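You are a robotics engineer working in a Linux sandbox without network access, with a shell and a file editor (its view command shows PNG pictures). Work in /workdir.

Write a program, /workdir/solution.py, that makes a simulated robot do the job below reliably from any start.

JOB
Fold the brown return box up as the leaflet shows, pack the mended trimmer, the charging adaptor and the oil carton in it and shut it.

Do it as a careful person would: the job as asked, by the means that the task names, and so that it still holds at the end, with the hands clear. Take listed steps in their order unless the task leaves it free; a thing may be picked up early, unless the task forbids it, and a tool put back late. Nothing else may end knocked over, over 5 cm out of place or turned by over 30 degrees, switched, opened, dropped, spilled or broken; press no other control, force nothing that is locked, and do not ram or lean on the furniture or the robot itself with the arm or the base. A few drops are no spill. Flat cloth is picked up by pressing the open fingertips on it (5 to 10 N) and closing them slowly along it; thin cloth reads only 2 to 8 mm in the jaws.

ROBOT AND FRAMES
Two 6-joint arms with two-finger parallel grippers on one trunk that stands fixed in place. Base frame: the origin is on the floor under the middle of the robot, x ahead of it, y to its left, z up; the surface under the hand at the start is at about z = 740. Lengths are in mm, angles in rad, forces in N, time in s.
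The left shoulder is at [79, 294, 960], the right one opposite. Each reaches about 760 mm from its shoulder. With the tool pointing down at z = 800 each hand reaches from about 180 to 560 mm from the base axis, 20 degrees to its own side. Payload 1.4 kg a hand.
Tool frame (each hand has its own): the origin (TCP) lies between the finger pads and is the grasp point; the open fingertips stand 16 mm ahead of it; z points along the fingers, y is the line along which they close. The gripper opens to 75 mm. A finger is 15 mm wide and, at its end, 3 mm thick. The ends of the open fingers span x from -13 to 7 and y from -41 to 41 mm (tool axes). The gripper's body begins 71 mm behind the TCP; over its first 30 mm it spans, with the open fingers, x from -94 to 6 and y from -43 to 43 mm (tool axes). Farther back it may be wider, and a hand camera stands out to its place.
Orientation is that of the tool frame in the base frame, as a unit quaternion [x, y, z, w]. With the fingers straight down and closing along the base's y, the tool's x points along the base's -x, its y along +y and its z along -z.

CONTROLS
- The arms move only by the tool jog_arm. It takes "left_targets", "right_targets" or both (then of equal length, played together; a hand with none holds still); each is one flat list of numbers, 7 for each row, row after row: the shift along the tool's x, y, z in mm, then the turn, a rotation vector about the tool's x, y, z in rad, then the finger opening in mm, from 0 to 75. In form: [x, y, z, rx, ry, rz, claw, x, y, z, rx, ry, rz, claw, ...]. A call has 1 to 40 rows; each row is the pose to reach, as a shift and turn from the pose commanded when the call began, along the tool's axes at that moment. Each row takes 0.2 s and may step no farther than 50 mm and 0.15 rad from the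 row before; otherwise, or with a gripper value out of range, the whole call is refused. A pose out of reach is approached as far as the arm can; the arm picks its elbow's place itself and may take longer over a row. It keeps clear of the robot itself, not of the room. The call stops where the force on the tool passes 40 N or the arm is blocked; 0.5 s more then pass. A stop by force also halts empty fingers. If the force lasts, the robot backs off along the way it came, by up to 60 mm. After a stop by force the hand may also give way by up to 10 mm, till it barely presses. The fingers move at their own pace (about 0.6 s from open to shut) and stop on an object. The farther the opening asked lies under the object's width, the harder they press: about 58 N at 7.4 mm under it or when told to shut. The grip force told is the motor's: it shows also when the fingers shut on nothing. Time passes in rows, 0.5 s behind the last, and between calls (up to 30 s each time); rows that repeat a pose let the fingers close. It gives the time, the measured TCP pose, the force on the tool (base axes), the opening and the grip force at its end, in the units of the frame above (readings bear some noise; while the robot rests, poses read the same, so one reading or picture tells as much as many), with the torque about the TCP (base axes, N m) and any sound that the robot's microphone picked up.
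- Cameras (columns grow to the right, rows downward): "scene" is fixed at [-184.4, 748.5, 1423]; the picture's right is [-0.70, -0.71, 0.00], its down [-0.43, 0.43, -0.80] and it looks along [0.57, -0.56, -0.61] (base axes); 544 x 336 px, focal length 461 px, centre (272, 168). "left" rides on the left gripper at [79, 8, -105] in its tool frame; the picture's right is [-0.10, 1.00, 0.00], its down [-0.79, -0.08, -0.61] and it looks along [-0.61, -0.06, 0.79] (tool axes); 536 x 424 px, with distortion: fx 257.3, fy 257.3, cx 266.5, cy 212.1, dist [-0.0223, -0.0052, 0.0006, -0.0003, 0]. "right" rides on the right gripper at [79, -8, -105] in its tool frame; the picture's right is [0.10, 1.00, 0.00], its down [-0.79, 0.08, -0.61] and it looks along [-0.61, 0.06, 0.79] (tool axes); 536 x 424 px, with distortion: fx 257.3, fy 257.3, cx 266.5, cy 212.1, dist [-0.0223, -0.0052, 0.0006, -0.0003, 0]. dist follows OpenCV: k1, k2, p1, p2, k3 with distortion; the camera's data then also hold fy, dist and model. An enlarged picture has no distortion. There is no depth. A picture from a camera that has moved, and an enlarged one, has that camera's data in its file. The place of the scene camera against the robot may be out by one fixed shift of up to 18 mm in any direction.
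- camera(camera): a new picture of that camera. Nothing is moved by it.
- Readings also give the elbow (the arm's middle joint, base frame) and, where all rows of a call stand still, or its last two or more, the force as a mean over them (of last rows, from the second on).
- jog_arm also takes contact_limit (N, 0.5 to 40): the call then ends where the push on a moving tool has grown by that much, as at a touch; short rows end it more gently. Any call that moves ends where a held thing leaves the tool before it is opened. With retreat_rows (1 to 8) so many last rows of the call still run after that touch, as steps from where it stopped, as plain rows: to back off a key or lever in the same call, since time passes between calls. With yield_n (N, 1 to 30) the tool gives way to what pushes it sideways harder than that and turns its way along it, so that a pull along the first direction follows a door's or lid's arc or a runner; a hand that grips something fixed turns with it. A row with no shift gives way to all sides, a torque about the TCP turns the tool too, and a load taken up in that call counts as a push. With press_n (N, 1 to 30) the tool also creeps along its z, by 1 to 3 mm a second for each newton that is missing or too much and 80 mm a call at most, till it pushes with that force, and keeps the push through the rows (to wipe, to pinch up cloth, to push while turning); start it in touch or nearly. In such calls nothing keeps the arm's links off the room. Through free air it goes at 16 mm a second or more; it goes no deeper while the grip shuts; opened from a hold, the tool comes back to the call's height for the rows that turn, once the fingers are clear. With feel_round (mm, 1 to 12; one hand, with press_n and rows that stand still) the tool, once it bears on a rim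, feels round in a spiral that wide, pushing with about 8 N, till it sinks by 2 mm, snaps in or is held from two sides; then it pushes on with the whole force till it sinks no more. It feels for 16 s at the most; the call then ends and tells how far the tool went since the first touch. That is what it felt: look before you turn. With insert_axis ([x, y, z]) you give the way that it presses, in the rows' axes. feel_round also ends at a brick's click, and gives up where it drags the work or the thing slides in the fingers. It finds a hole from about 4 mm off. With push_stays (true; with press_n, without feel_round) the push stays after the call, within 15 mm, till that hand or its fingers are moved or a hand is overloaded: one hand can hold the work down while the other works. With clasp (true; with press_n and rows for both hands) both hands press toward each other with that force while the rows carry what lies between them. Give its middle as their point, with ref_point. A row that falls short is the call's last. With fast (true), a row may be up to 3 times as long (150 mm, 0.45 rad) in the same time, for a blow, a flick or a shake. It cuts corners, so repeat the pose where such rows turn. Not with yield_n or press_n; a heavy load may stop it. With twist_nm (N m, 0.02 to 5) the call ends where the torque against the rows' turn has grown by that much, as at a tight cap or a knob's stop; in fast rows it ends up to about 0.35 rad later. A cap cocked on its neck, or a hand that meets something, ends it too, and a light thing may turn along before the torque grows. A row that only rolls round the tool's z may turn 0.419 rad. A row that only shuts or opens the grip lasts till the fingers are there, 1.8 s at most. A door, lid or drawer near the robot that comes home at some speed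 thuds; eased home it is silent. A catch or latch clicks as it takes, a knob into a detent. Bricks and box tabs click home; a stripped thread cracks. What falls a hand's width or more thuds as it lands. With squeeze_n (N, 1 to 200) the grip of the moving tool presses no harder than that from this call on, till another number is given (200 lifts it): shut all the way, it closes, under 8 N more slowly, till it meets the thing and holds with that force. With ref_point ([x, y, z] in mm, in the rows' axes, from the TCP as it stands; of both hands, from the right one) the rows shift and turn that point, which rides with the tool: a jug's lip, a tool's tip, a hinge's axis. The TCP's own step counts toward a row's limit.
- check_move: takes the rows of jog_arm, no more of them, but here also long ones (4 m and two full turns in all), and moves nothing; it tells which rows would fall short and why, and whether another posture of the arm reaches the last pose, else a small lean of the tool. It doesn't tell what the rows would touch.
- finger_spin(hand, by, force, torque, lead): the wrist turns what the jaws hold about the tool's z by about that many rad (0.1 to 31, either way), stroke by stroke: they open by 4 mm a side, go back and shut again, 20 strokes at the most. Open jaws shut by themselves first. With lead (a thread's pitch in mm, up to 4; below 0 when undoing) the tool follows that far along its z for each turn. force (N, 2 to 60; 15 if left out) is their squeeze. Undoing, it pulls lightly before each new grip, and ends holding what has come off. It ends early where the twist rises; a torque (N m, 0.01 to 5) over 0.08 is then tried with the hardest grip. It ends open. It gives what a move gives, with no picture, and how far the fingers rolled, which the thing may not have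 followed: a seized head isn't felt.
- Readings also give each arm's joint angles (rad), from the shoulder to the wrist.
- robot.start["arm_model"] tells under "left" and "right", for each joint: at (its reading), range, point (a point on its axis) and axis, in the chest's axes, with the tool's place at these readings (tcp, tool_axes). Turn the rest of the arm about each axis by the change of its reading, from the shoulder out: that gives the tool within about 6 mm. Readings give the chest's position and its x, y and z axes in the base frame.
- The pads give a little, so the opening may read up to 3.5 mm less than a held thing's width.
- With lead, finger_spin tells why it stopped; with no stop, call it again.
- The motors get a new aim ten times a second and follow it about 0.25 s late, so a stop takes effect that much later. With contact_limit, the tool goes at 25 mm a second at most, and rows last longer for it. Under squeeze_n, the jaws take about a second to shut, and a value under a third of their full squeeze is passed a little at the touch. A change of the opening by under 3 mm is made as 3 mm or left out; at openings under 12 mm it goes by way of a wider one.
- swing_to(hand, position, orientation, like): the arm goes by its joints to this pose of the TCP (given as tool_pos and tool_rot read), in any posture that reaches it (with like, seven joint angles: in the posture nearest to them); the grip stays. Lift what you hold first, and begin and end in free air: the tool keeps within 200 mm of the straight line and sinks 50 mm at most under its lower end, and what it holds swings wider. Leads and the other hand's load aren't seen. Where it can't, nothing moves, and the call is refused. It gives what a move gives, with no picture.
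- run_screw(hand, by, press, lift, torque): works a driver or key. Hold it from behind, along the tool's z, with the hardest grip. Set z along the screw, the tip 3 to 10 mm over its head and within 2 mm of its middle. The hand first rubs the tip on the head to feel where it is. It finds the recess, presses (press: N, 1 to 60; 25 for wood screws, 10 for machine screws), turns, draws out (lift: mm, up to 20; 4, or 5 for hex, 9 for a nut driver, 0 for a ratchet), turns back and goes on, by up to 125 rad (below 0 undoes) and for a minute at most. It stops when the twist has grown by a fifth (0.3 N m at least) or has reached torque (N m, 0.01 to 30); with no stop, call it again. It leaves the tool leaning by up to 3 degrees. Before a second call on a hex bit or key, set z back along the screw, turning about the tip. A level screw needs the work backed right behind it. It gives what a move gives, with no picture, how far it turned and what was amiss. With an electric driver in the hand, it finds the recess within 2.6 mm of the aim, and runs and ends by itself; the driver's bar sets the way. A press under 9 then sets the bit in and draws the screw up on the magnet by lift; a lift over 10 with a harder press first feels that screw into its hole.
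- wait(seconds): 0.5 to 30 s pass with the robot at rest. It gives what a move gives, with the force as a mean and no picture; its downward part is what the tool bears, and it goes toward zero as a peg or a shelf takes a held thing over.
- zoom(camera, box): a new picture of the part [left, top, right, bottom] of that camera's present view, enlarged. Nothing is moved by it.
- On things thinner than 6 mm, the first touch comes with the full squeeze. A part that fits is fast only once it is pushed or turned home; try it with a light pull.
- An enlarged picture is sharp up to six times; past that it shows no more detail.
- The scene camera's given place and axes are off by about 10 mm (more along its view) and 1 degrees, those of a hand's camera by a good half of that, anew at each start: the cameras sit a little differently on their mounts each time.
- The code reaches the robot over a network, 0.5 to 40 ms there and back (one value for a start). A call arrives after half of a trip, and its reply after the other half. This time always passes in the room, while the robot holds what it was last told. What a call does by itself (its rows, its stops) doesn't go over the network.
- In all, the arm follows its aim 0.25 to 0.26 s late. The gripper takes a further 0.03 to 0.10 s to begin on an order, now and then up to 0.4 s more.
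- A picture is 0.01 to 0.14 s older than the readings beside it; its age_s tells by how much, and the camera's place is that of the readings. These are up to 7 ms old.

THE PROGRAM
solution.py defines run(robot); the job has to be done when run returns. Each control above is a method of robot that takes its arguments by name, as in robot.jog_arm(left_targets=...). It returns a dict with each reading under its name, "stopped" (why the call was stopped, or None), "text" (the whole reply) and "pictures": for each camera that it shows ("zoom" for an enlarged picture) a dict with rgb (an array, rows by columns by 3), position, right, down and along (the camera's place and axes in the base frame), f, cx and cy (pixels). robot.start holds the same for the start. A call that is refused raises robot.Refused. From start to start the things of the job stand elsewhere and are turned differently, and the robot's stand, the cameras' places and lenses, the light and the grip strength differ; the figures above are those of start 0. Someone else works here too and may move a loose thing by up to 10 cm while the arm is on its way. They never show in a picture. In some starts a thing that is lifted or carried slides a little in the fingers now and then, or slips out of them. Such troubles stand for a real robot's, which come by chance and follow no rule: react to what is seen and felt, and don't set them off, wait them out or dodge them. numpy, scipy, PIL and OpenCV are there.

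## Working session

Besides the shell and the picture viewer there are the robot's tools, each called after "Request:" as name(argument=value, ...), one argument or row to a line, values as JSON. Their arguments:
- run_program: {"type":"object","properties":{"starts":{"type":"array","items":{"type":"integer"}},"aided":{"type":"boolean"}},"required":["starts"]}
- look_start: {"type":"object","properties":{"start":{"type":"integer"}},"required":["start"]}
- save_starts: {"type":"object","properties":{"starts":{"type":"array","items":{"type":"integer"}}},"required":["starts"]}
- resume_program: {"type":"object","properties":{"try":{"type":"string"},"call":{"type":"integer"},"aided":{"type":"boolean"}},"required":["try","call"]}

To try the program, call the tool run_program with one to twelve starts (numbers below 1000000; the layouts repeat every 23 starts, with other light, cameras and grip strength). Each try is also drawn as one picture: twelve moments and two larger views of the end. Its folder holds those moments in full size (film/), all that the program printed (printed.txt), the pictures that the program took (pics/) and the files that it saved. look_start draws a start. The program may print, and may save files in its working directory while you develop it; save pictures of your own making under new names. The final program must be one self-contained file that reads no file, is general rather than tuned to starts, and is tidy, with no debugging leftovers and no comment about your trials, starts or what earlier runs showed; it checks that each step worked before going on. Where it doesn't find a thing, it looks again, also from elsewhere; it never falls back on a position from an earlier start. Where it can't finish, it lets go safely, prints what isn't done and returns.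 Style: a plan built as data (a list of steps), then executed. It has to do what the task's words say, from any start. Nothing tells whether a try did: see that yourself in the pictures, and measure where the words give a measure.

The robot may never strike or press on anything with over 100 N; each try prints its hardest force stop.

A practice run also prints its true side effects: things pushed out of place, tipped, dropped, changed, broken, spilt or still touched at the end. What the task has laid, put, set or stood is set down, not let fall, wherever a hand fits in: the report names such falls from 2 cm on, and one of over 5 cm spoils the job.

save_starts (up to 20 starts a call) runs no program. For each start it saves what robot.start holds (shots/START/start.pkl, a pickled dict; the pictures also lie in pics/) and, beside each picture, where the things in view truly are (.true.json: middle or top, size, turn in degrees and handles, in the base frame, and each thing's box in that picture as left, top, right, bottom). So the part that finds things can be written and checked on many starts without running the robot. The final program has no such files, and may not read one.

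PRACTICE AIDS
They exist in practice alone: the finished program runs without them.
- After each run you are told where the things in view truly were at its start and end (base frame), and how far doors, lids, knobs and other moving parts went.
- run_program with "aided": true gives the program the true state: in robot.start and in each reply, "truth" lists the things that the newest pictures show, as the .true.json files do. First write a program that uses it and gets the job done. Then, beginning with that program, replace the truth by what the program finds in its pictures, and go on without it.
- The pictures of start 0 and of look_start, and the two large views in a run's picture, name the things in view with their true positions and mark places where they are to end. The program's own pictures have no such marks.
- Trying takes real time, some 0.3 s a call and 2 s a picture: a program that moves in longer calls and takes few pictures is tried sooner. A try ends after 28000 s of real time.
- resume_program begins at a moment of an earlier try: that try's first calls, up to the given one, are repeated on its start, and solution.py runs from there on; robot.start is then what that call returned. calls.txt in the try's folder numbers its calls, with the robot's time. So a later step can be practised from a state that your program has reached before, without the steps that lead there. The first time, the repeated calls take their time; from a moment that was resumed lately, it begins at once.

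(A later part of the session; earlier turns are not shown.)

```bash
cd /workdir; cat src/c_cell.py src/d_survey.py
```

```text
SECTION('Moving and looking')
TIP=(1.5,0,16)
class Way(namedtuple('Way','T width force at',defaults=(None,TIP))):
    """A waypoint in the box frame: the tool's pose, the opening, and the force that a point of the tool exerts."""
    def moved(self,d): return self._replace(T=shifted(self.T,d))
    def raised(self,height): return self.moved(UP*height).pushing(None)
    def pushing(self,force): return self._replace(force=force)
    def opened(self,width): return self._replace(width=width)
    def point(self): return xf(self.T,self.at)
def placed(point,R,at=TIP): return pose(point-R@np.asarray(at,float),R)
def lowest(tilt):
    """The x of the fingertip's corner that is lowest when the tool is tilted."""
    return 1.5 if tilt==0 else 7 if tilt>0 else -4
Option=namedtuple('Option','hand ways cost grip')
Choice=namedtuple('Choice','work helper spare')
Rating=namedtuple('Rating','room caps option')
PARK={'left':[pose([290,400,930],rz(15)@DOWN),pose([200,520,960],rz(50)@DOWN)],'right':[pose([300,-290,930],DOWN),pose([240,-400,960],rz(-30)@DOWN)]}
SEARCHES=(None,(25,5,range(-8,9,2)),(130,10,range(-24,25,4)),(240,12,range(-44,45,4)))
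class Cell:
    """The robot, and what it knows of the box and of the things round it."""
    def __init__(self,robot):
        self.robot=robot; self.reply=robot.start; self.tracker=Tracker(); self.mounts={}; self.casts={}; self.views={}; self.clicks=0
        self.commanded={hand:self.reading(hand) for hand in HANDS}; self.opening={hand:75. for hand in HANDS}
        self.angles=dict.fromkeys(NAMES[1:],0.); self.items={}; self.packed={}; self.leaflet=np.zeros((0,3)); self.table_edge=0.; self.table=np.zeros((len(TABLE_X),len(TABLE_Y)),bool)
    def reading(self,hand): return pose(self.reply[hand+'_tool_pos'],Rotation.from_quat(self.reply[hand+'_tool_rot']).as_matrix())
    def box(self): return self.tracker.box()
    def true(self,hand): return self.tracker.true(hand,self.reading(hand))
    def width(self,hand): return self.reply[hand+'_width']
    def lag(self,hand,way): return way.point()-xf(inv(self.box())@self.true(hand),way.at)
    def strain(self,hand,way,lag):
        """The force that holds the soft arm back by this lag."""
        R=self.box()[:3,:3]; return R.T@np.linalg.solve(compliance(hand,self.reading(hand),way.at)+.3*np.eye(3),R@lag)
    def wait(self,seconds): self.reply=self.robot.wait(seconds=seconds)
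    def command(self,hand,way):
        T=self.tracker.reading(hand,self.box()@way.T)
        return T if way.force is None else loaded(hand,T,self.box()[:3,:3]@way.force,way.at)
    def play(self,goals,step=40.,swivel=8.,rest=0,slips=4,**options):
        """Plays lists of (pose, opening) for each hand together. False if the robot stopped short.

        A stop because card shifts in the jaws is no reason to end: both hands then take their commands up again.
        """
        rows={hand:[] for hand in goals}; last=dict(self.commanded)
        for targets in zip(*goals.values()):
            d=np.array([twist(inv(last[hand])@T) for hand,(T,_) in zip(goals,targets)])
            count=int(max(np.linalg.norm(d[:,:3],axis=1).max()/step,np.linalg.norm(d[:,3:],axis=1).max()/swivel))+1
            for hand,(T,width) in zip(goals,targets):
                rows[hand]+=[(between(last[hand],T,(i+1)/count),width) for i in range(count)]; last[hand]=T
        rows={hand:r+r[-1:]*rest for hand,r in rows.items()}; total=len(next(iter(rows.values())))
        for first in range(0,total,40):
            targets={}
            for hand in rows:
                steps=[(twist(inv(self.commanded[hand])@T),width) for T,width in rows[hand][first:first+40]]
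                targets[hand+'_targets']=[float(x) for d,width in steps for x in (*d[:3],*np.radians(d[3:]),np.clip(width,0,75))]
            self.reply=self.robot.jog_arm(**targets,**options); self.clicks+=self.reply['text'].count('click'); stop=self.reply['stopped'] or ''
            for hand in rows: self.commanded[hand],self.opening[hand]=rows[hand][first:first+40][-1]
            if stop or 'out of reach' in self.reply['text']:
                still={hand:[(self.commanded[hand],self.opening[hand])]*total for hand in HANDS}; slip=re.search(r'row (\d+).*left the tool',stop)
                self.commanded.update({hand:self.reading(hand) for hand in (HANDS if stop else rows)})
                if not (slip and slips): return False
                done=min(first+int(slip[1]),total)-1
                return self.play({hand:r[done:] for hand,r in {**still,**rows}.items()},step=step,swivel=swivel,slips=slips-1,**options)
        return True
    def move(self,hand,*ways,**options): return self.play({hand:[(self.command(hand,way),way.width) for way in ways]},**options)
    def go(self,hand,*ways,**options):
        """Moves an empty hand through the ways, and insists on getting there."""
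        for way in ways:
            if not (self.move(hand,way,**options) or self.move(hand,way,**options) or np.linalg.norm(self.lag(hand,way))<15): raise Trouble('the %s hand is held up'%hand)
    def settle(self,hand,way,within=1.,axes=(1,1,1)):
        """Moves there and takes out the arm's lag. Returns the offset that this takes."""
        offset=np.zeros(3); self.go(hand,way,rest=1)
        for _ in range(3):
            lag=self.lag(hand,way)*axes
            if np.linalg.norm(lag)<within: break
            offset+=lag; self.move(hand,way.moved(offset),rest=1)
        return offset
    def follow(self,hand,ways,push=(0,0,0),most=11.,within=3.5,**options):
        """Leads the soft arm through the ways, pushing harder where it lags. Returns the last push."""
        push=np.array(push,float)
        for way in ways:
            for _ in range(3):
                if not self.move(hand,way.pushing(push+(0 if way.force is None else way.force)),rest=1,**options): raise Trouble('the %s hand is blocked'%hand)
                lag=self.lag(hand,way); size=np.linalg.norm(lag)+1e-9
                push=capped(push+self.strain(hand,way,lag)*max(0,1-1/size),most)
                if size<within: break
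        return push
    def back_off(self,hand,lift=60):
        T=self.reading(hand); width=min(self.width(hand)+20,75)
        for goal in (T,shifted(T,UP*lift/3),shifted(T,UP*lift)): self.play({hand:[(goal,width)]},step=20,rest=1)
    def things(self,skip=()):
        items={**self.items,**{name:self.box()@T for name,T in self.packed.items()}}
        return np.concatenate([self.leaflet]+[item_points(name,T) for name,T in items.items() if name not in skip])
    def obstacles(self,skip=()): return np.r_[xf(self.box(),card_points(self.angles,skip)),self.things(skip)]
    def room(self,hand,T,width,points):
        """The least room that an arm has to spare at T, in mm, and its capsules."""
        arm=posture(hand,T); caps=capsules(arm,T,width); joints=joint_room(arm.joints-self.tracker.joint_error(hand)); limit=min(3*joints,arm.reach)
        if limit<0: return limit-20,caps
        body=np.r_[hand_bulk(T,width),caps]; high=np.r_[body[:4],caps[4:]]; floor=(np.minimum(high[:,2],high[:,5])-high[:,6]).min()-TABLE
        tips=[x-self.table_edge-8 for x,_,z in xf(T,[(0,-width/2,16),(0,width/2,16)]) if z<TABLE+7]
        return min(3*joints-15,arm.reach-8,trunk_gap(caps)-12,floor-6,point_gap(body,points)-6,*tips),caps
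    def rate(self,option,points):
        box=self.box(); room,swept=99.,[]
        for way in option.ways:
            T=box@way.T; spare,caps=self.room(option.hand,T,way.width,points); room=min(room,spare); swept.append(caps)
            if room<-15: break
            if way.force is not None:
                T=loaded(option.hand,T,box[:3,:3]@way.force,way.at); arm=posture(option.hand,T); swept.append(capsules(arm,T,way.width))
                room=min(room,3*min(joint_room(arm.joints-self.tracker.joint_error(option.hand)),arm.reach)-9,trunk_gap(swept[-1])-12)
        return Rating(min(room,25),np.array(swept),option)
    def ranked(self,options,points,keep=12):
        """The ratings of the best options, by spare room less cost."""
        best=[]
        for option in sorted(options,key=lambda o:o.cost):
            if len(best)>=keep and 25-option.cost<=best[keep-1].room-best[keep-1].option.cost: break
            rating=self.rate(option,points)
            if rating.room>-8: best=sorted(best+[rating],key=lambda r:r.option.cost-r.room)
        return best[:keep]
    def parked(self): return [Option(hand,[Way(inv(self.box())@T,75)],2.*i,None) for hand in HANDS for i,T in enumerate(PARK[hand])]
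    def choose(self,work,helpers=None,skip=(),helper_skip=()):
        """The best pair of an option for the working hand and one for the other hand, which is parked if it has no task."""
        groups=[work] if helpers is None else [[o for o in work if o.hand==hand] for hand in HANDS]; points=self.obstacles(skip); best,choice=-np.inf,None
        ratings=[rating for group in groups for rating in self.ranked(group,points)]; helpers=self.parked() if helpers is None else helpers; points=self.obstacles(helper_skip)
        partners={hand:self.ranked([o for o in helpers if o.hand!=hand],points,60) for hand in {r.option.hand for r in ratings}}
        for a in ratings:
            for b in partners[a.option.hand]:
                cost=a.option.cost+b.option.cost
                if min(a.room,b.room)-cost>best:
                    room=min(a.room,b.room,arm_gap(a.caps[:,None],b.caps[None])-10)
                    if room>-8 and room-cost>best: best,choice=room-cost,Choice(a.option,b.option,room)
        if choice is None: raise Trouble('the arms do not reach there')
        return choice
    def travel(self,ways,step=45.):
        """Takes the hands through free air to their ways, by the first route that has room."""
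        points=self.obstacles(); start=dict(self.commanded); goal={**start,**{hand:self.command(hand,way) for hand,way in ways.items()}}; best=(-np.inf,None)
        routes=[[goal]]+[[{**start,hand:goal[hand]},goal] for hand in ways]+[[{**start,hand:T},{**goal,hand:T},goal] for hand in ways for T in PARK[hand]]
        for lift,route in product((0,50,110),routes):
            path={hand:[start[hand]] for hand in HANDS}
            for a,b in zip([start]+route,route):
                turns={hand:(posture(hand,b[hand]).joints-posture(hand,a[hand]).joints)*JOINT_SIGN for hand in HANDS}; count=int(np.abs(list(turns.values())).max()/6)+4
                for hand,t in product(HANDS,np.arange(1,count+1)/count):
                    T=bend(hand,a[hand],turns[hand]*t) if t<1 else b[hand]; height=a[hand][2,3]*(1-t)+b[hand][2,3]*t+lift*(a[hand] is not b[hand])*min(1,4*t,4*(1-t))
                    path[hand].append(shifted(T,UP*max(height-T[2,3],0)))
            rooms=[]
            for poses in zip(*path.values()):
                (left,caps),(right,other_caps)=[self.room(hand,T,75 if hand in ways else self.opening[hand],points) for hand,T in zip(HANDS,poses)]; rooms.append((left,right,arm_gap(caps,other_caps)-10))
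            rooms=np.array(rooms); spare=(rooms-np.minimum(np.minimum(rooms[0],rooms[-1])-3,10)).min()
            if spare>best[0]: best=(spare,path)
            if spare>=0: break
        if best[0]<-14: raise Trouble('there is no free way for the arms')
        if not self.play({hand:[(T,way.width) for T in best[1][hand][1:]] for hand,way in ways.items()},step=step,rest=1):
            if any(np.linalg.norm(self.lag(hand,way))>20 for hand,way in ways.items()): raise Trouble('an arm was stopped on its way')
    def camera(self,hand): return self.true(hand)@self.mounts.get(hand,MOUNT[hand])
    def view(self,hand):
        """A new picture from a hand, with what the robot hides masked."""
        view=View(self.robot.camera(camera=hand)['pictures'][hand],self.casts.get(hand)); self.tracker.fade(hand,self.reading(hand))
        if hand not in self.mounts and self.width(hand)>72:
            mount,share=fit_mount(view,MOUNT[hand])
            if share>.85: self.mounts[hand]=mount
        T=inv(self.camera(hand)); other=self.true(OTHER[hand]); width=self.width(OTHER[hand]); cube=lattice(*[(-.8,.8)]*3)
        links=[np.r_[c[:3]+cube*c[6],c[3:6]+cube*c[6]] for c in capsules(posture(OTHER[hand],other),other,width)[6:]]+[xf(other,hull) for hull in hand_hulls(width)]
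        view.mask=view.fill([xf(T@self.true(hand),hull) for hull in hand_hulls(self.width(hand))],5)|view.fill([xf(T,link) for link in links],10)
        self.views[hand]=view; return view
    def sight(self,hand,angles,names=NAMES,free=(),search=None,widest=30):
        """Fits the box to a hand's last picture, after a coarse search if asked. Returns the tracker as it would be then."""
        view=self.views[hand]; tracker=copy.deepcopy(self.tracker); arm=hand,self.reading(hand),self.mounts.get(hand,MOUNT[hand])
        if search:
            span,step,yaws=search; moved=tracker.box()@search_box(view,inv(tracker.box())@self.camera(hand),angles,names,span,step,yaws,.15)
            tracker.x[:3]=place_of(moved); tracker.loosen(step,step/3)
        camera,J,prior=tracker.predict(*arm); radius=np.clip(2.6*np.sqrt(np.trace(prior[:3,:3])),6,widest)
        sighting=fit_box(view,camera,prior,angles,[r for r in (30,22,16,10,6,3,2.5) if r<=radius],names,free); tracker.update(J,prior,sighting)
        return tracker,sighting
    def look(self,hand,folds=None,far=False,held=False):
        """Finds the box, and measures the folds {name: (low, high)}, in a new picture. False if the picture does not fit."""
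        folds=folds or {}; self.view(hand); self.tracker.loosen(2,.5); unknown={n for name in folds for n in family(name)}; names=[n for n in NAMES if n not in unknown]
        best=None
        for search in SEARCHES[:1 if held else 4 if far else 3]:
            tracker,sighting=self.sight(hand,self.angles,names,search=search)
            if best is None or sighting.good*sighting.share>1.15*best[1].good*best[1].share: best=tracker,sighting
            if best[1].good>=40 and best[1].share>(.75 if far or best[1].good<90 else .62): break
        tracker,sighting=best
        if sighting.good<25 or sighting.share<.5: return False
        self.casts.setdefault(hand,self.views[hand].cast); self.tracker=tracker; camera=inv(self.box())@self.camera(hand)
        for name in list(folds)*min(len(folds),2): self.angles[name]=scan_fold(self.views[hand],camera,self.angles,name,*folds[name])
        if folds: self.angles=self.sight(hand,self.angles,free=list(folds),widest=3)[1].angles
        return True
    def viewpoints(self,hand,target,height=130):
        """Options for a hand to look at a point of the box frame from above."""
        options=[]
        for yaw,tilt,rise in product(range(-180,180,30),(0,15,30),(0,60)):
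            R=rz(yaw)@DOWN@ry(-tilt); aim=unit(R@MOUNT[hand][:3,:3]@[0,-.3,1]); eye=target+aim*(height+rise+110)/aim[2]
            if xf(self.box(),target+(eye-target)*(DECK[2]-TABLE)/eye[2])[0]>DECK[0]+20: options.append(Option(hand,[Way(placed(eye,R,MOUNT[hand][:3,3]),75)],tilt*.4+rise*.05+abs(yaw)*.03,(yaw,tilt,rise)))
        return options
    def overlook(self,hand,folds=None):
        """Looks at the box from high above it, from several sides if need be."""
        for rating in self.ranked(self.viewpoints(hand,40*EV,170),self.obstacles())[:9:4]:
            self.travel({hand:rating.option.ways[0]})
            if self.look(hand,folds,far=True): return
        raise Trouble('the box is not to be seen')
    def locate(self,hand,folds=None):
        """Looks for the box from where the hand is and, failing that, from higher up."""
        if self.look(hand,folds): return
        start=Way(inv(self.box())@self.true(hand),self.opening[hand]); self.overlook(hand,folds); self.travel({hand:start})
    def bears(self,points):
        """Which points of the base frame lie where the table top has been seen."""
        i,j=[np.clip(np.searchsorted(axis,points[...,k]),0,len(axis)-1) for k,axis in enumerate((TABLE_X,TABLE_Y))]; return self.table[i,j]
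    def before_leaflet(self,points):
        """How far points of the base frame lie in front of the plane of the leaflet."""
        start,top,end=self.leaflet[[0,15,-16]]; return (points-start)@unit(np.cross(top-start,end-start))
    def spot(self,view,camera,name):
        """A thing's pose in a picture, and the quality of the fit."""
        return find_item(view,camera,name,lambda point:self.bears(point) and self.before_leaflet(np.r_[point,TABLE])>-10)
    def supposing(self,place,**angles):
        """A copy to plan with, in which the box lies elsewhere or is folded otherwise."""
        other=copy.copy(self); other.tracker=copy.deepcopy(self.tracker); other.tracker.x[:3]=place; other.angles={**self.angles,**angles}
        return other
SECTION('Finding the things')
SURVEY=((300,195,1000,0),(410,170,1010,24),(265,150,975,-7),(350,260,1030,12),(330,120,1000,6))
FOUND=.62
def map_table(cell,shots):
    """Takes the table top, its near edge and the leaflet from the pictures. False while they do not show the leaflet."""
    top=np.zeros_like(cell.table); edges=[]; feet=[foot for foot in (find_leaflet(*shot) for shot in shots) if foot is not None]
    for view,camera in shots:
        shown,table,card=from_above(view,camera,view.table,view.card>.5); green=cv2.morphologyEx((shown&table).astype(np.uint8),cv2.MORPH_OPEN,np.ones((5,5),np.uint8))>0
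        top|=green; first=green.argmax(0); columns=np.arange(len(first))
        edges+=list(TABLE_X[first[green.any(0)&(first>3)&shown[first-4,columns]&~card[first-2,columns]&(np.abs(TABLE_Y-50)<300)]])
    if not feet or not top.any(): return False
    start,end=min(feet,key=lambda foot:foot[1,1]-foot[0,1]); back=np.r_[unit(end-start)[::-1]*[1,-1]*.5,1]
    cell.leaflet=np.array([(*point,TABLE)+back*height for point in np.linspace(start,end,25) for height in range(0,271,18)])
    nearest=TABLE_X[top.any(1).argmax()]; edges=[x for x in edges if x<nearest+35]; cell.table_edge=np.median(edges) if len(edges)>25 else nearest
    cell.table=cv2.fillConvexPoly(top.astype(np.uint8),cv2.convexHull(np.argwhere(top)[:,::-1]),1)>0
    return True
def survey(cell):
    """Finds the blank, the table top, the leaflet and the things to pack."""
    shots=[]; mapped=False
    for count,(x,y,z,tilt) in enumerate(SURVEY,1):
        attempt(cell.travel,{hand:Way(inv(cell.box())@pose([x,side*y,z],DOWN@ry(-tilt)),75) for hand,side in zip(HANDS,(1,-1))})
        for hand in HANDS:
            if not shots: cell.tracker.set_box(on_table(420,130,15),15,3)
            if cell.look(hand,far=not shots): shots.append((cell.views[hand],cell.camera(hand)))
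        mapped=count>1 and map_table(cell,shots)
        if mapped:
            found={name:max((cell.spot(*shot,name) for shot in shots),key=lambda fit:fit[1]) for name in ITEMS}
            cell.items={name:T for name,(T,quality) in found.items() if quality>FOUND}
            if len(cell.items)==len(ITEMS) and len(cell.mounts)==2 and (cell.table_edge>220 or count>2): return
    if not mapped: raise Trouble('the %s is not to be seen'%('leaflet' if shots else 'blank'))
def find(cell,name):
    """Looks for a thing where it was last seen, then over the rest of the table."""
    last=[cell.items.pop(name)[:3,3]] if name in cell.items else []
    for point in last+[cell.box()[:3,3]]+[(x,y,TABLE) for y in (-170,-330,0) for x in (cell.table_edge+110,cell.table_edge+290)]:
        try: choice=cell.choose([o for hand in HANDS for o in cell.viewpoints(hand,xf(inv(cell.box()),point))])
        except Trouble: continue
        hand=choice.work.hand; cell.travel({hand:choice.work.ways[0],OTHER[hand]:choice.helper.ways[0]}); cell.look(hand)
        T,quality=cell.spot(cell.views[hand],cell.camera(hand),name)
        if quality>FOUND:
            cell.items[name]=T; return
    raise Trouble('the %s is not to be seen'%name)
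```

```bash
cd /workdir; cat src/e_move.py
```

```text
SECTION('Holding and sliding the box')
HOME=np.array([412,135,0.])
WALL_PLACE=np.array([400,150,7.])
PACKING=np.array([412,105,4.])
def press_force(lean,most=17.):
    """The hardest push on the table that a hand leaning this much can make without sliding."""
    return min(most,6.8/sin(max(lean,1)))
def holds(points,press=15.,height=CARD+.4,yaws=range(-150,181,30),width=75.):
    """Options for holding the blank down at one of these points with the open fingertips."""
    options=[]
    for hand,(i,point),yaw,lean in product(HANDS,enumerate(points),yaws,(0,20,-20,36,-36)):
        at=(lowest(lean),0,16); way=Way(placed([*point,height],rz(yaw)@DOWN@ry(-lean),at),width,-UP*press_force(abs(lean),press),at)
        options.append(Option(hand,[way,way.raised(85)],i*.7+abs(lean)*.12,(point,yaw,lean)))
    return options
def hold_down(cell,hand,way):
    cell.go(hand,way.raised(8),step=30); cell.move(hand,way.raised(0),way,step=8,rest=1)
def let_up(cell,hand,way):
    cell.move(hand,way.raised(0),step=15); cell.go(hand,way.raised(85))
def near(a,b,mm,degrees):
    d=place_of(inv(a)@b); return np.hypot(*d[:2])<mm and abs(d[2])<degrees
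def partway(start,goal,part): return on_table(*place_of(start)*(1-part)+place_of(goal)*part)
def plan_slide(cell,goal,both):
    """The holds for drawing the box to the goal: one on the lid and one near the front, or a single one."""
    D=inv(cell.box())@goal; points=cell.obstacles()
    def drawn(options,*hands):
        ratings=[rating for hand in hands for rating in cell.ranked([o for o in options if o.hand==hand],points,40)]
        return [o._replace(ways=o.ways+[way._replace(T=D@way.T) for way in o.ways],cost=o.cost+max(6-room,0)) for room,_,o in ratings]
    if both:
        floor=[(0,-115),(-55,-115),(0,-35),(-45,-35),(0,0)][0 if cell.angles['front']<8 else 2:]; front=holds([(0,-83),(-40,-83)],9,55,(90,-90)) if cell.angles['top']>=70 else holds(floor,9)
        choice=cell.choose(drawn(front,'right'),drawn(holds([(0,230),(-40,230),(0,180)],9),'left'),NAMES,NAMES); return choice.spare,choice[:2]
    parked=[o for o in cell.parked() if cell.rate(o,np.r_[points,cell.supposing(place_of(goal)).obstacles()]).room>0]
    choice=cell.choose(drawn(holds([(0,50),(0,10),(-40,30)]*(not cell.packed)+[(0,175)],10),*HANDS),parked,NAMES); return choice.spare,choice[:2]
def draw(cell,grips,goal):
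    """Presses the fingertips on the card and draws it to the goal."""
    start=cell.box(); drawn,pushes={},{}
    for hand,way in grips.items(): hold_down(cell,hand,way)
    for hand,way in grips.items():
        drawn[hand]=way.moved(-cell.lag(hand,way)*(1,1,0)); pushes[hand]=capped((xf(inv(start)@goal,way.point())-way.point())*.2,2.)
    travel=max(np.linalg.norm(xf(inv(start)@goal,way.point())-way.point()) for way in grips.values()); end=min(1.1+6/travel,1.6)
    for part in (.4,.8,1,1,1):
        now=partway(start,goal,part*end); ways={hand:way._replace(T=inv(start)@now@way.T,force=way.force+pushes[hand]) for hand,way in drawn.items()}
        moved=cell.play({hand:[(cell.command(hand,way),75)] for hand,way in ways.items()},step=12,swivel=3,rest=1); lags={hand:cell.lag(hand,way)*(1,1,0) for hand,way in ways.items()}
        if not moved or part==1 and np.linalg.norm(list(lags.values()),axis=1).max()<4: break
        pushes={hand:capped(pushes[hand]+cell.strain(hand,way,lags[hand])*(1,1,0),6.) for hand,way in ways.items()}
    for rise in (0,85):
        ends={hand:way.moved(-lags[hand]).raised(rise) for hand,way in ways.items()}; cell.play({hand:[(cell.command(hand,way),75)] for hand,way in ends.items()},step=20+rise/4)
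    cell.tracker.set_box(shifted(partway(start,goal,part),-start[:3,:3]@np.mean(list(lags.values()),0)),10,6)
def slide(cell,goal):
    """Slides the box over the table. It takes both hands to turn it."""
    for _ in range(4):
        start=cell.box(); straight=pose(goal[:3,3],start[:3,:3]); plans=[]
        if near(start,goal,9,3): return
        stops=[(goal,1,True),(goal,.5,True)]+[(straight,part,False) for part in (1,.5,.25) if not near(start,straight,9/part,1)]
        for end,part,both in stops:
            stop=partway(start,end,part); plan=attempt(plan_slide,cell,stop,both) if both or can_slide(cell,stop,10) else None
            if plan: plans.append((*plan,stop))
            if plan and plan[0]>0: break
        if not plans: return
        _,options,stop=max(plans,key=lambda plan:plan[0]); grips={o.hand:o.ways[0] for o in options if o.grip}
        cell.travel({o.hand:o.ways[bool(o.grip)] for o in options}); cell.locate(options[0].hand)
        if near(cell.box(),start,20,6): draw(cell,grips,stop); cell.wait(.5); cell.locate(options[0].hand)
def clearance(cell,T):
    """The room between the box, if it lay at T, and the loose things and the leaflet."""
    card=xf(T,card_points(cell.angles,above=-9)); things=[item_points(name,spot) for name,spot in cell.items.items()]
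    return min([cell.before_leaflet(card).min()+12]+[cdist(card[:,:2],points[:,:2]).min() for points in things])
def can_slide(cell,goal,spare=22.):
    least=min(clearance(cell,cell.box())-1,14)
    if xf(goal,lattice((-76,76),(-80,80),[0]))[:,0].min()<cell.table_edge or xf(goal,220*EV)[0]<cell.table_edge+40 or clearance(cell,goal)<spare: return False
    return all(clearance(cell,partway(cell.box(),goal,part))>least for part in (.1,.25,.5,.75))
def attempt(plan,*arguments):
    try: return plan(*arguments)
    except Trouble: return None
def merit(choices): return min(min(c.spare,8)-c.work.cost-c.helper.cost for c in choices) if choices else -np.inf
def best_place(cell,plan,good,home):
    """The merit of the best place for the box that it can be slid to, and that place. Places near home come first."""
    now=place_of(cell.box()); home=np.r_[np.clip(home[0],cell.table_edge+100,np.inf),home[1:]]; scale=np.array([1,1.5,.3])
    places=home+lattice(range(-120,121,20),range(-90,91,30),range(-24,33,8)); tried=[]; best=(-np.inf,None)
    order=np.linalg.norm((places-home)/scale,axis=1)+.25*np.linalg.norm((places-now)/scale,axis=1)
    for place in places[np.argsort(order)]:
        if len(tried)>=30 or best[0]>=good+3-len(tried)/4: break
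        if any(np.linalg.norm((place-other)/scale)<15+1.2*len(tried) for other in tried) or not can_slide(cell,on_table(*place)): continue
        tried.append(place); value=merit(attempt(plan,cell.supposing(place)))
        if value>best[0]: best=value,on_table(*place)
    return best
def arrange(cell,plan,good=-4.,home=HOME):
    """Makes a plan, after sliding the box and clearing things away if the arms have too little room."""
    for turn in range(5):
        choices=attempt(plan,cell)
        if merit(choices)>=good-2*turn: break
        value,goal=best_place(cell,plan,good,home); in_way=max(cell.items,key=lambda name:cell.items[name][1,3],default=None)
        if max(value,merit(choices))<good-3 and in_way and cell.items[in_way][1,3]>-190:
            bare=cell.supposing(place_of(cell.box())); bare.items={}
            if best_place(bare,plan,good,home)[0]>max(value,merit(choices))+3:
                set_aside(cell,in_way); continue
        if goal is None or value<merit(choices)+2 or near(cell.box(),goal,9,3): break
        slide(cell,goal)
    else: choices=attempt(plan,cell)
    if not choices: raise Trouble('the arms find no room for it')
    return choices
SECTION('Carrying the things')
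def grasps(cell,name,goals):
    """Options for taking a thing by its sides and setting it down at one of the (pose in the box frame, cost) goals."""
    T=inv(cell.box())@cell.items[name]; options=[]
    length,width,_=ITEMS[name].size; off=min(length/4,18); variants=[(roll,0) for roll in (0,9,-9,18,-18)]+[(0,off),(0,-off)]
    for hand,flip,tilt,(roll,along),(goal,cost) in product(HANDS,(0,180),range(-42,43,7),variants,goals):
        G=pose([along,0,5+16*cos(tilt)],rz(flip)@DOWN@ry(tilt))
        pick=Way(T@shifted(about(12*UP,rx(roll))@G,UP*30*sin(abs(roll))),width+30); put=Way(goal@G,width+10)
        options.append(Option(hand,[pick,put,pick.raised(80),put.raised(80)],abs(tilt)*.2+abs(roll)*.8+bool(along)*6+cost,(goal,flip,tilt,roll,along)))
    return options
def plan_carry(cell,name,goals):
    options=grasps(cell,name,goals); points=cell.obstacles([name]); picks={}
    for option in options:
        key=option.hand,option.grip[1:]
        if key not in picks: picks[key]=cell.rate(option._replace(ways=option.ways[::2]),points).room>-8
    return [cell.choose([o for o in options if picks[o.hand,o.grip[1:]]],skip=[name])]
def holding(cell,hand,name):
    _,width,height=ITEMS[name].size; return min(width,height)-5<cell.width(hand)<width+4
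def take(cell,name,choice):
    """Goes to a thing, aims anew and grips it. False if it has moved so far that a new plan is needed."""
    hand,(pick,_,over,_)=choice.work[:2]; planned=cell.items[name]; grip=inv(planned)@cell.box()@pick.T
    ways={hand:over.opened(75),OTHER[hand]:choice.helper.ways[0]}; cell.travel(ways)
    for first in (True,False):
        T,quality=cell.spot(cell.view(hand),cell.camera(hand),name)
        if quality>FOUND-.15: cell.items[name]=T
        elif first: find(cell,name); cell.travel(ways)
        T=cell.items[name]; T=cell.items[name]=T@pose([0,0,0],rz(180*(abs(place_of(inv(planned)@T)[2])>90)))
        if not near(planned,T,25,12): return False
        pick=pick._replace(T=inv(cell.box())@T@grip); offset=cell.settle(hand,pick.raised(38).opened(75),1.5)
    pick=pick.moved(offset); cell.move(hand,pick.raised(36),pick,step=10,rest=1)
    if cell.lag(hand,pick.moved(-offset))[2]>-8: cell.move(hand,pick.opened(0),rest=6,squeeze_n=24)
    if holding(cell,hand,name): return True
    cell.back_off(hand); find(cell,name); return False
def carry(cell,name,choice,height):
    """Takes a thing to its goal at this height and sets it down. False if it did not get there."""
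    if not take(cell,name,choice): return False
    hand=choice.work.hand; goal=choice.work.grip[0]; put=choice.work.ways[1].opened(0); lifted=Way(inv(cell.box())@cell.true(hand),0).raised(height)
    start=cell.items.pop(name)
    try:
        cell.move(hand,lifted,step=15,rest=1)
        if holding(cell,hand,name): cell.travel({hand:put.raised(height)},step=25)
        if holding(cell,hand,name): cell.look(hand)
        if holding(cell,hand,name): put=put.moved(cell.settle(hand,put.raised(height),1.5))
        arrived=holding(cell,hand,name)
        if arrived: cell.move(hand,put.raised(6),step=12); cell.move(hand,put.raised(-2),step=4,rest=2)
    except Trouble:
        arrived=False
        if holding(cell,hand,name): cell.move(hand,lifted,lifted.raised(-height-2),step=12,rest=2)
    below=cell.true(hand)[:3,3]; cell.items[name]=cell.box()@goal if arrived else on_table(*below[:2],place_of(start)[2])
    if arrived: cell.move(hand,put.raised(-1).opened(choice.work.ways[1].width),rest=3); cell.go(hand,choice.work.ways[3],step=20)
    else: cell.back_off(hand)
    T,quality=cell.spot(cell.view(hand),cell.camera(hand),name)
    if quality>FOUND-.15: cell.items[name]=T
    elif not arrived: find(cell,name)
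    return arrived
def set_aside(cell,name):
    """Puts a thing on a free part of the table that is out of the box's way and within easy reach."""
    for _ in range(4):
        others=np.r_[cell.things([name]),xf(cell.box(),card_points(cell.angles,above=-9))]; goals=[]; now=cell.items[name]
        for x,y,yaw in product(range(290,541,50),(-220,-280,-340),(0,35,-35,70,-70)):
            T=on_table(x,y,place_of(now)[2]+yaw); points=item_points(name,T); room=cdist(points[:,:2],others[:,:2]).min()
            if room>35 and cell.bears(points-[20,30,0]).all() and cell.before_leaflet(points).min()>20:
                goals.append((inv(cell.box())@T,max(60-room,0)*.2+np.linalg.norm((T-now)[:3,3])*.01+abs(x-420)*.015+abs(yaw)*.01))
        choice,=plan_carry(cell,name,sorted(goals,key=lambda goal:goal[1])[:24])
        if carry(cell,name,choice,38): return
    raise Trouble('the %s cannot be moved'%name)
def in_box(cell,name):
    points=item_corners(name,inv(cell.box())@cell.items[name]); return (np.abs(points[:,:2])<(104,88)).all()
def pack(cell,name):
    """Lays a thing in its place in the box."""
    goals=[(pose([ITEMS[name].slot,2,CARD],rz(yaw)),0.) for yaw in (90,-90)]
    def plan(cell): return plan_carry(cell,name,goals)
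    if name in cell.packed: return
    if name not in cell.items: find(cell,name)
    for _ in range(6):
        if in_box(cell,name):
            cell.packed[name]=shifted(inv(cell.box())@cell.items.pop(name),UP*CARD); return
        if merit(attempt(plan,cell))<-8 and best_place(cell,plan,-4,PACKING)[0]<-8: set_aside(cell,name)
        choice,=arrange(cell,plan,-6,PACKING); carry(cell,name,choice,72)
    raise Trouble('the %s is not in the box'%name)
```

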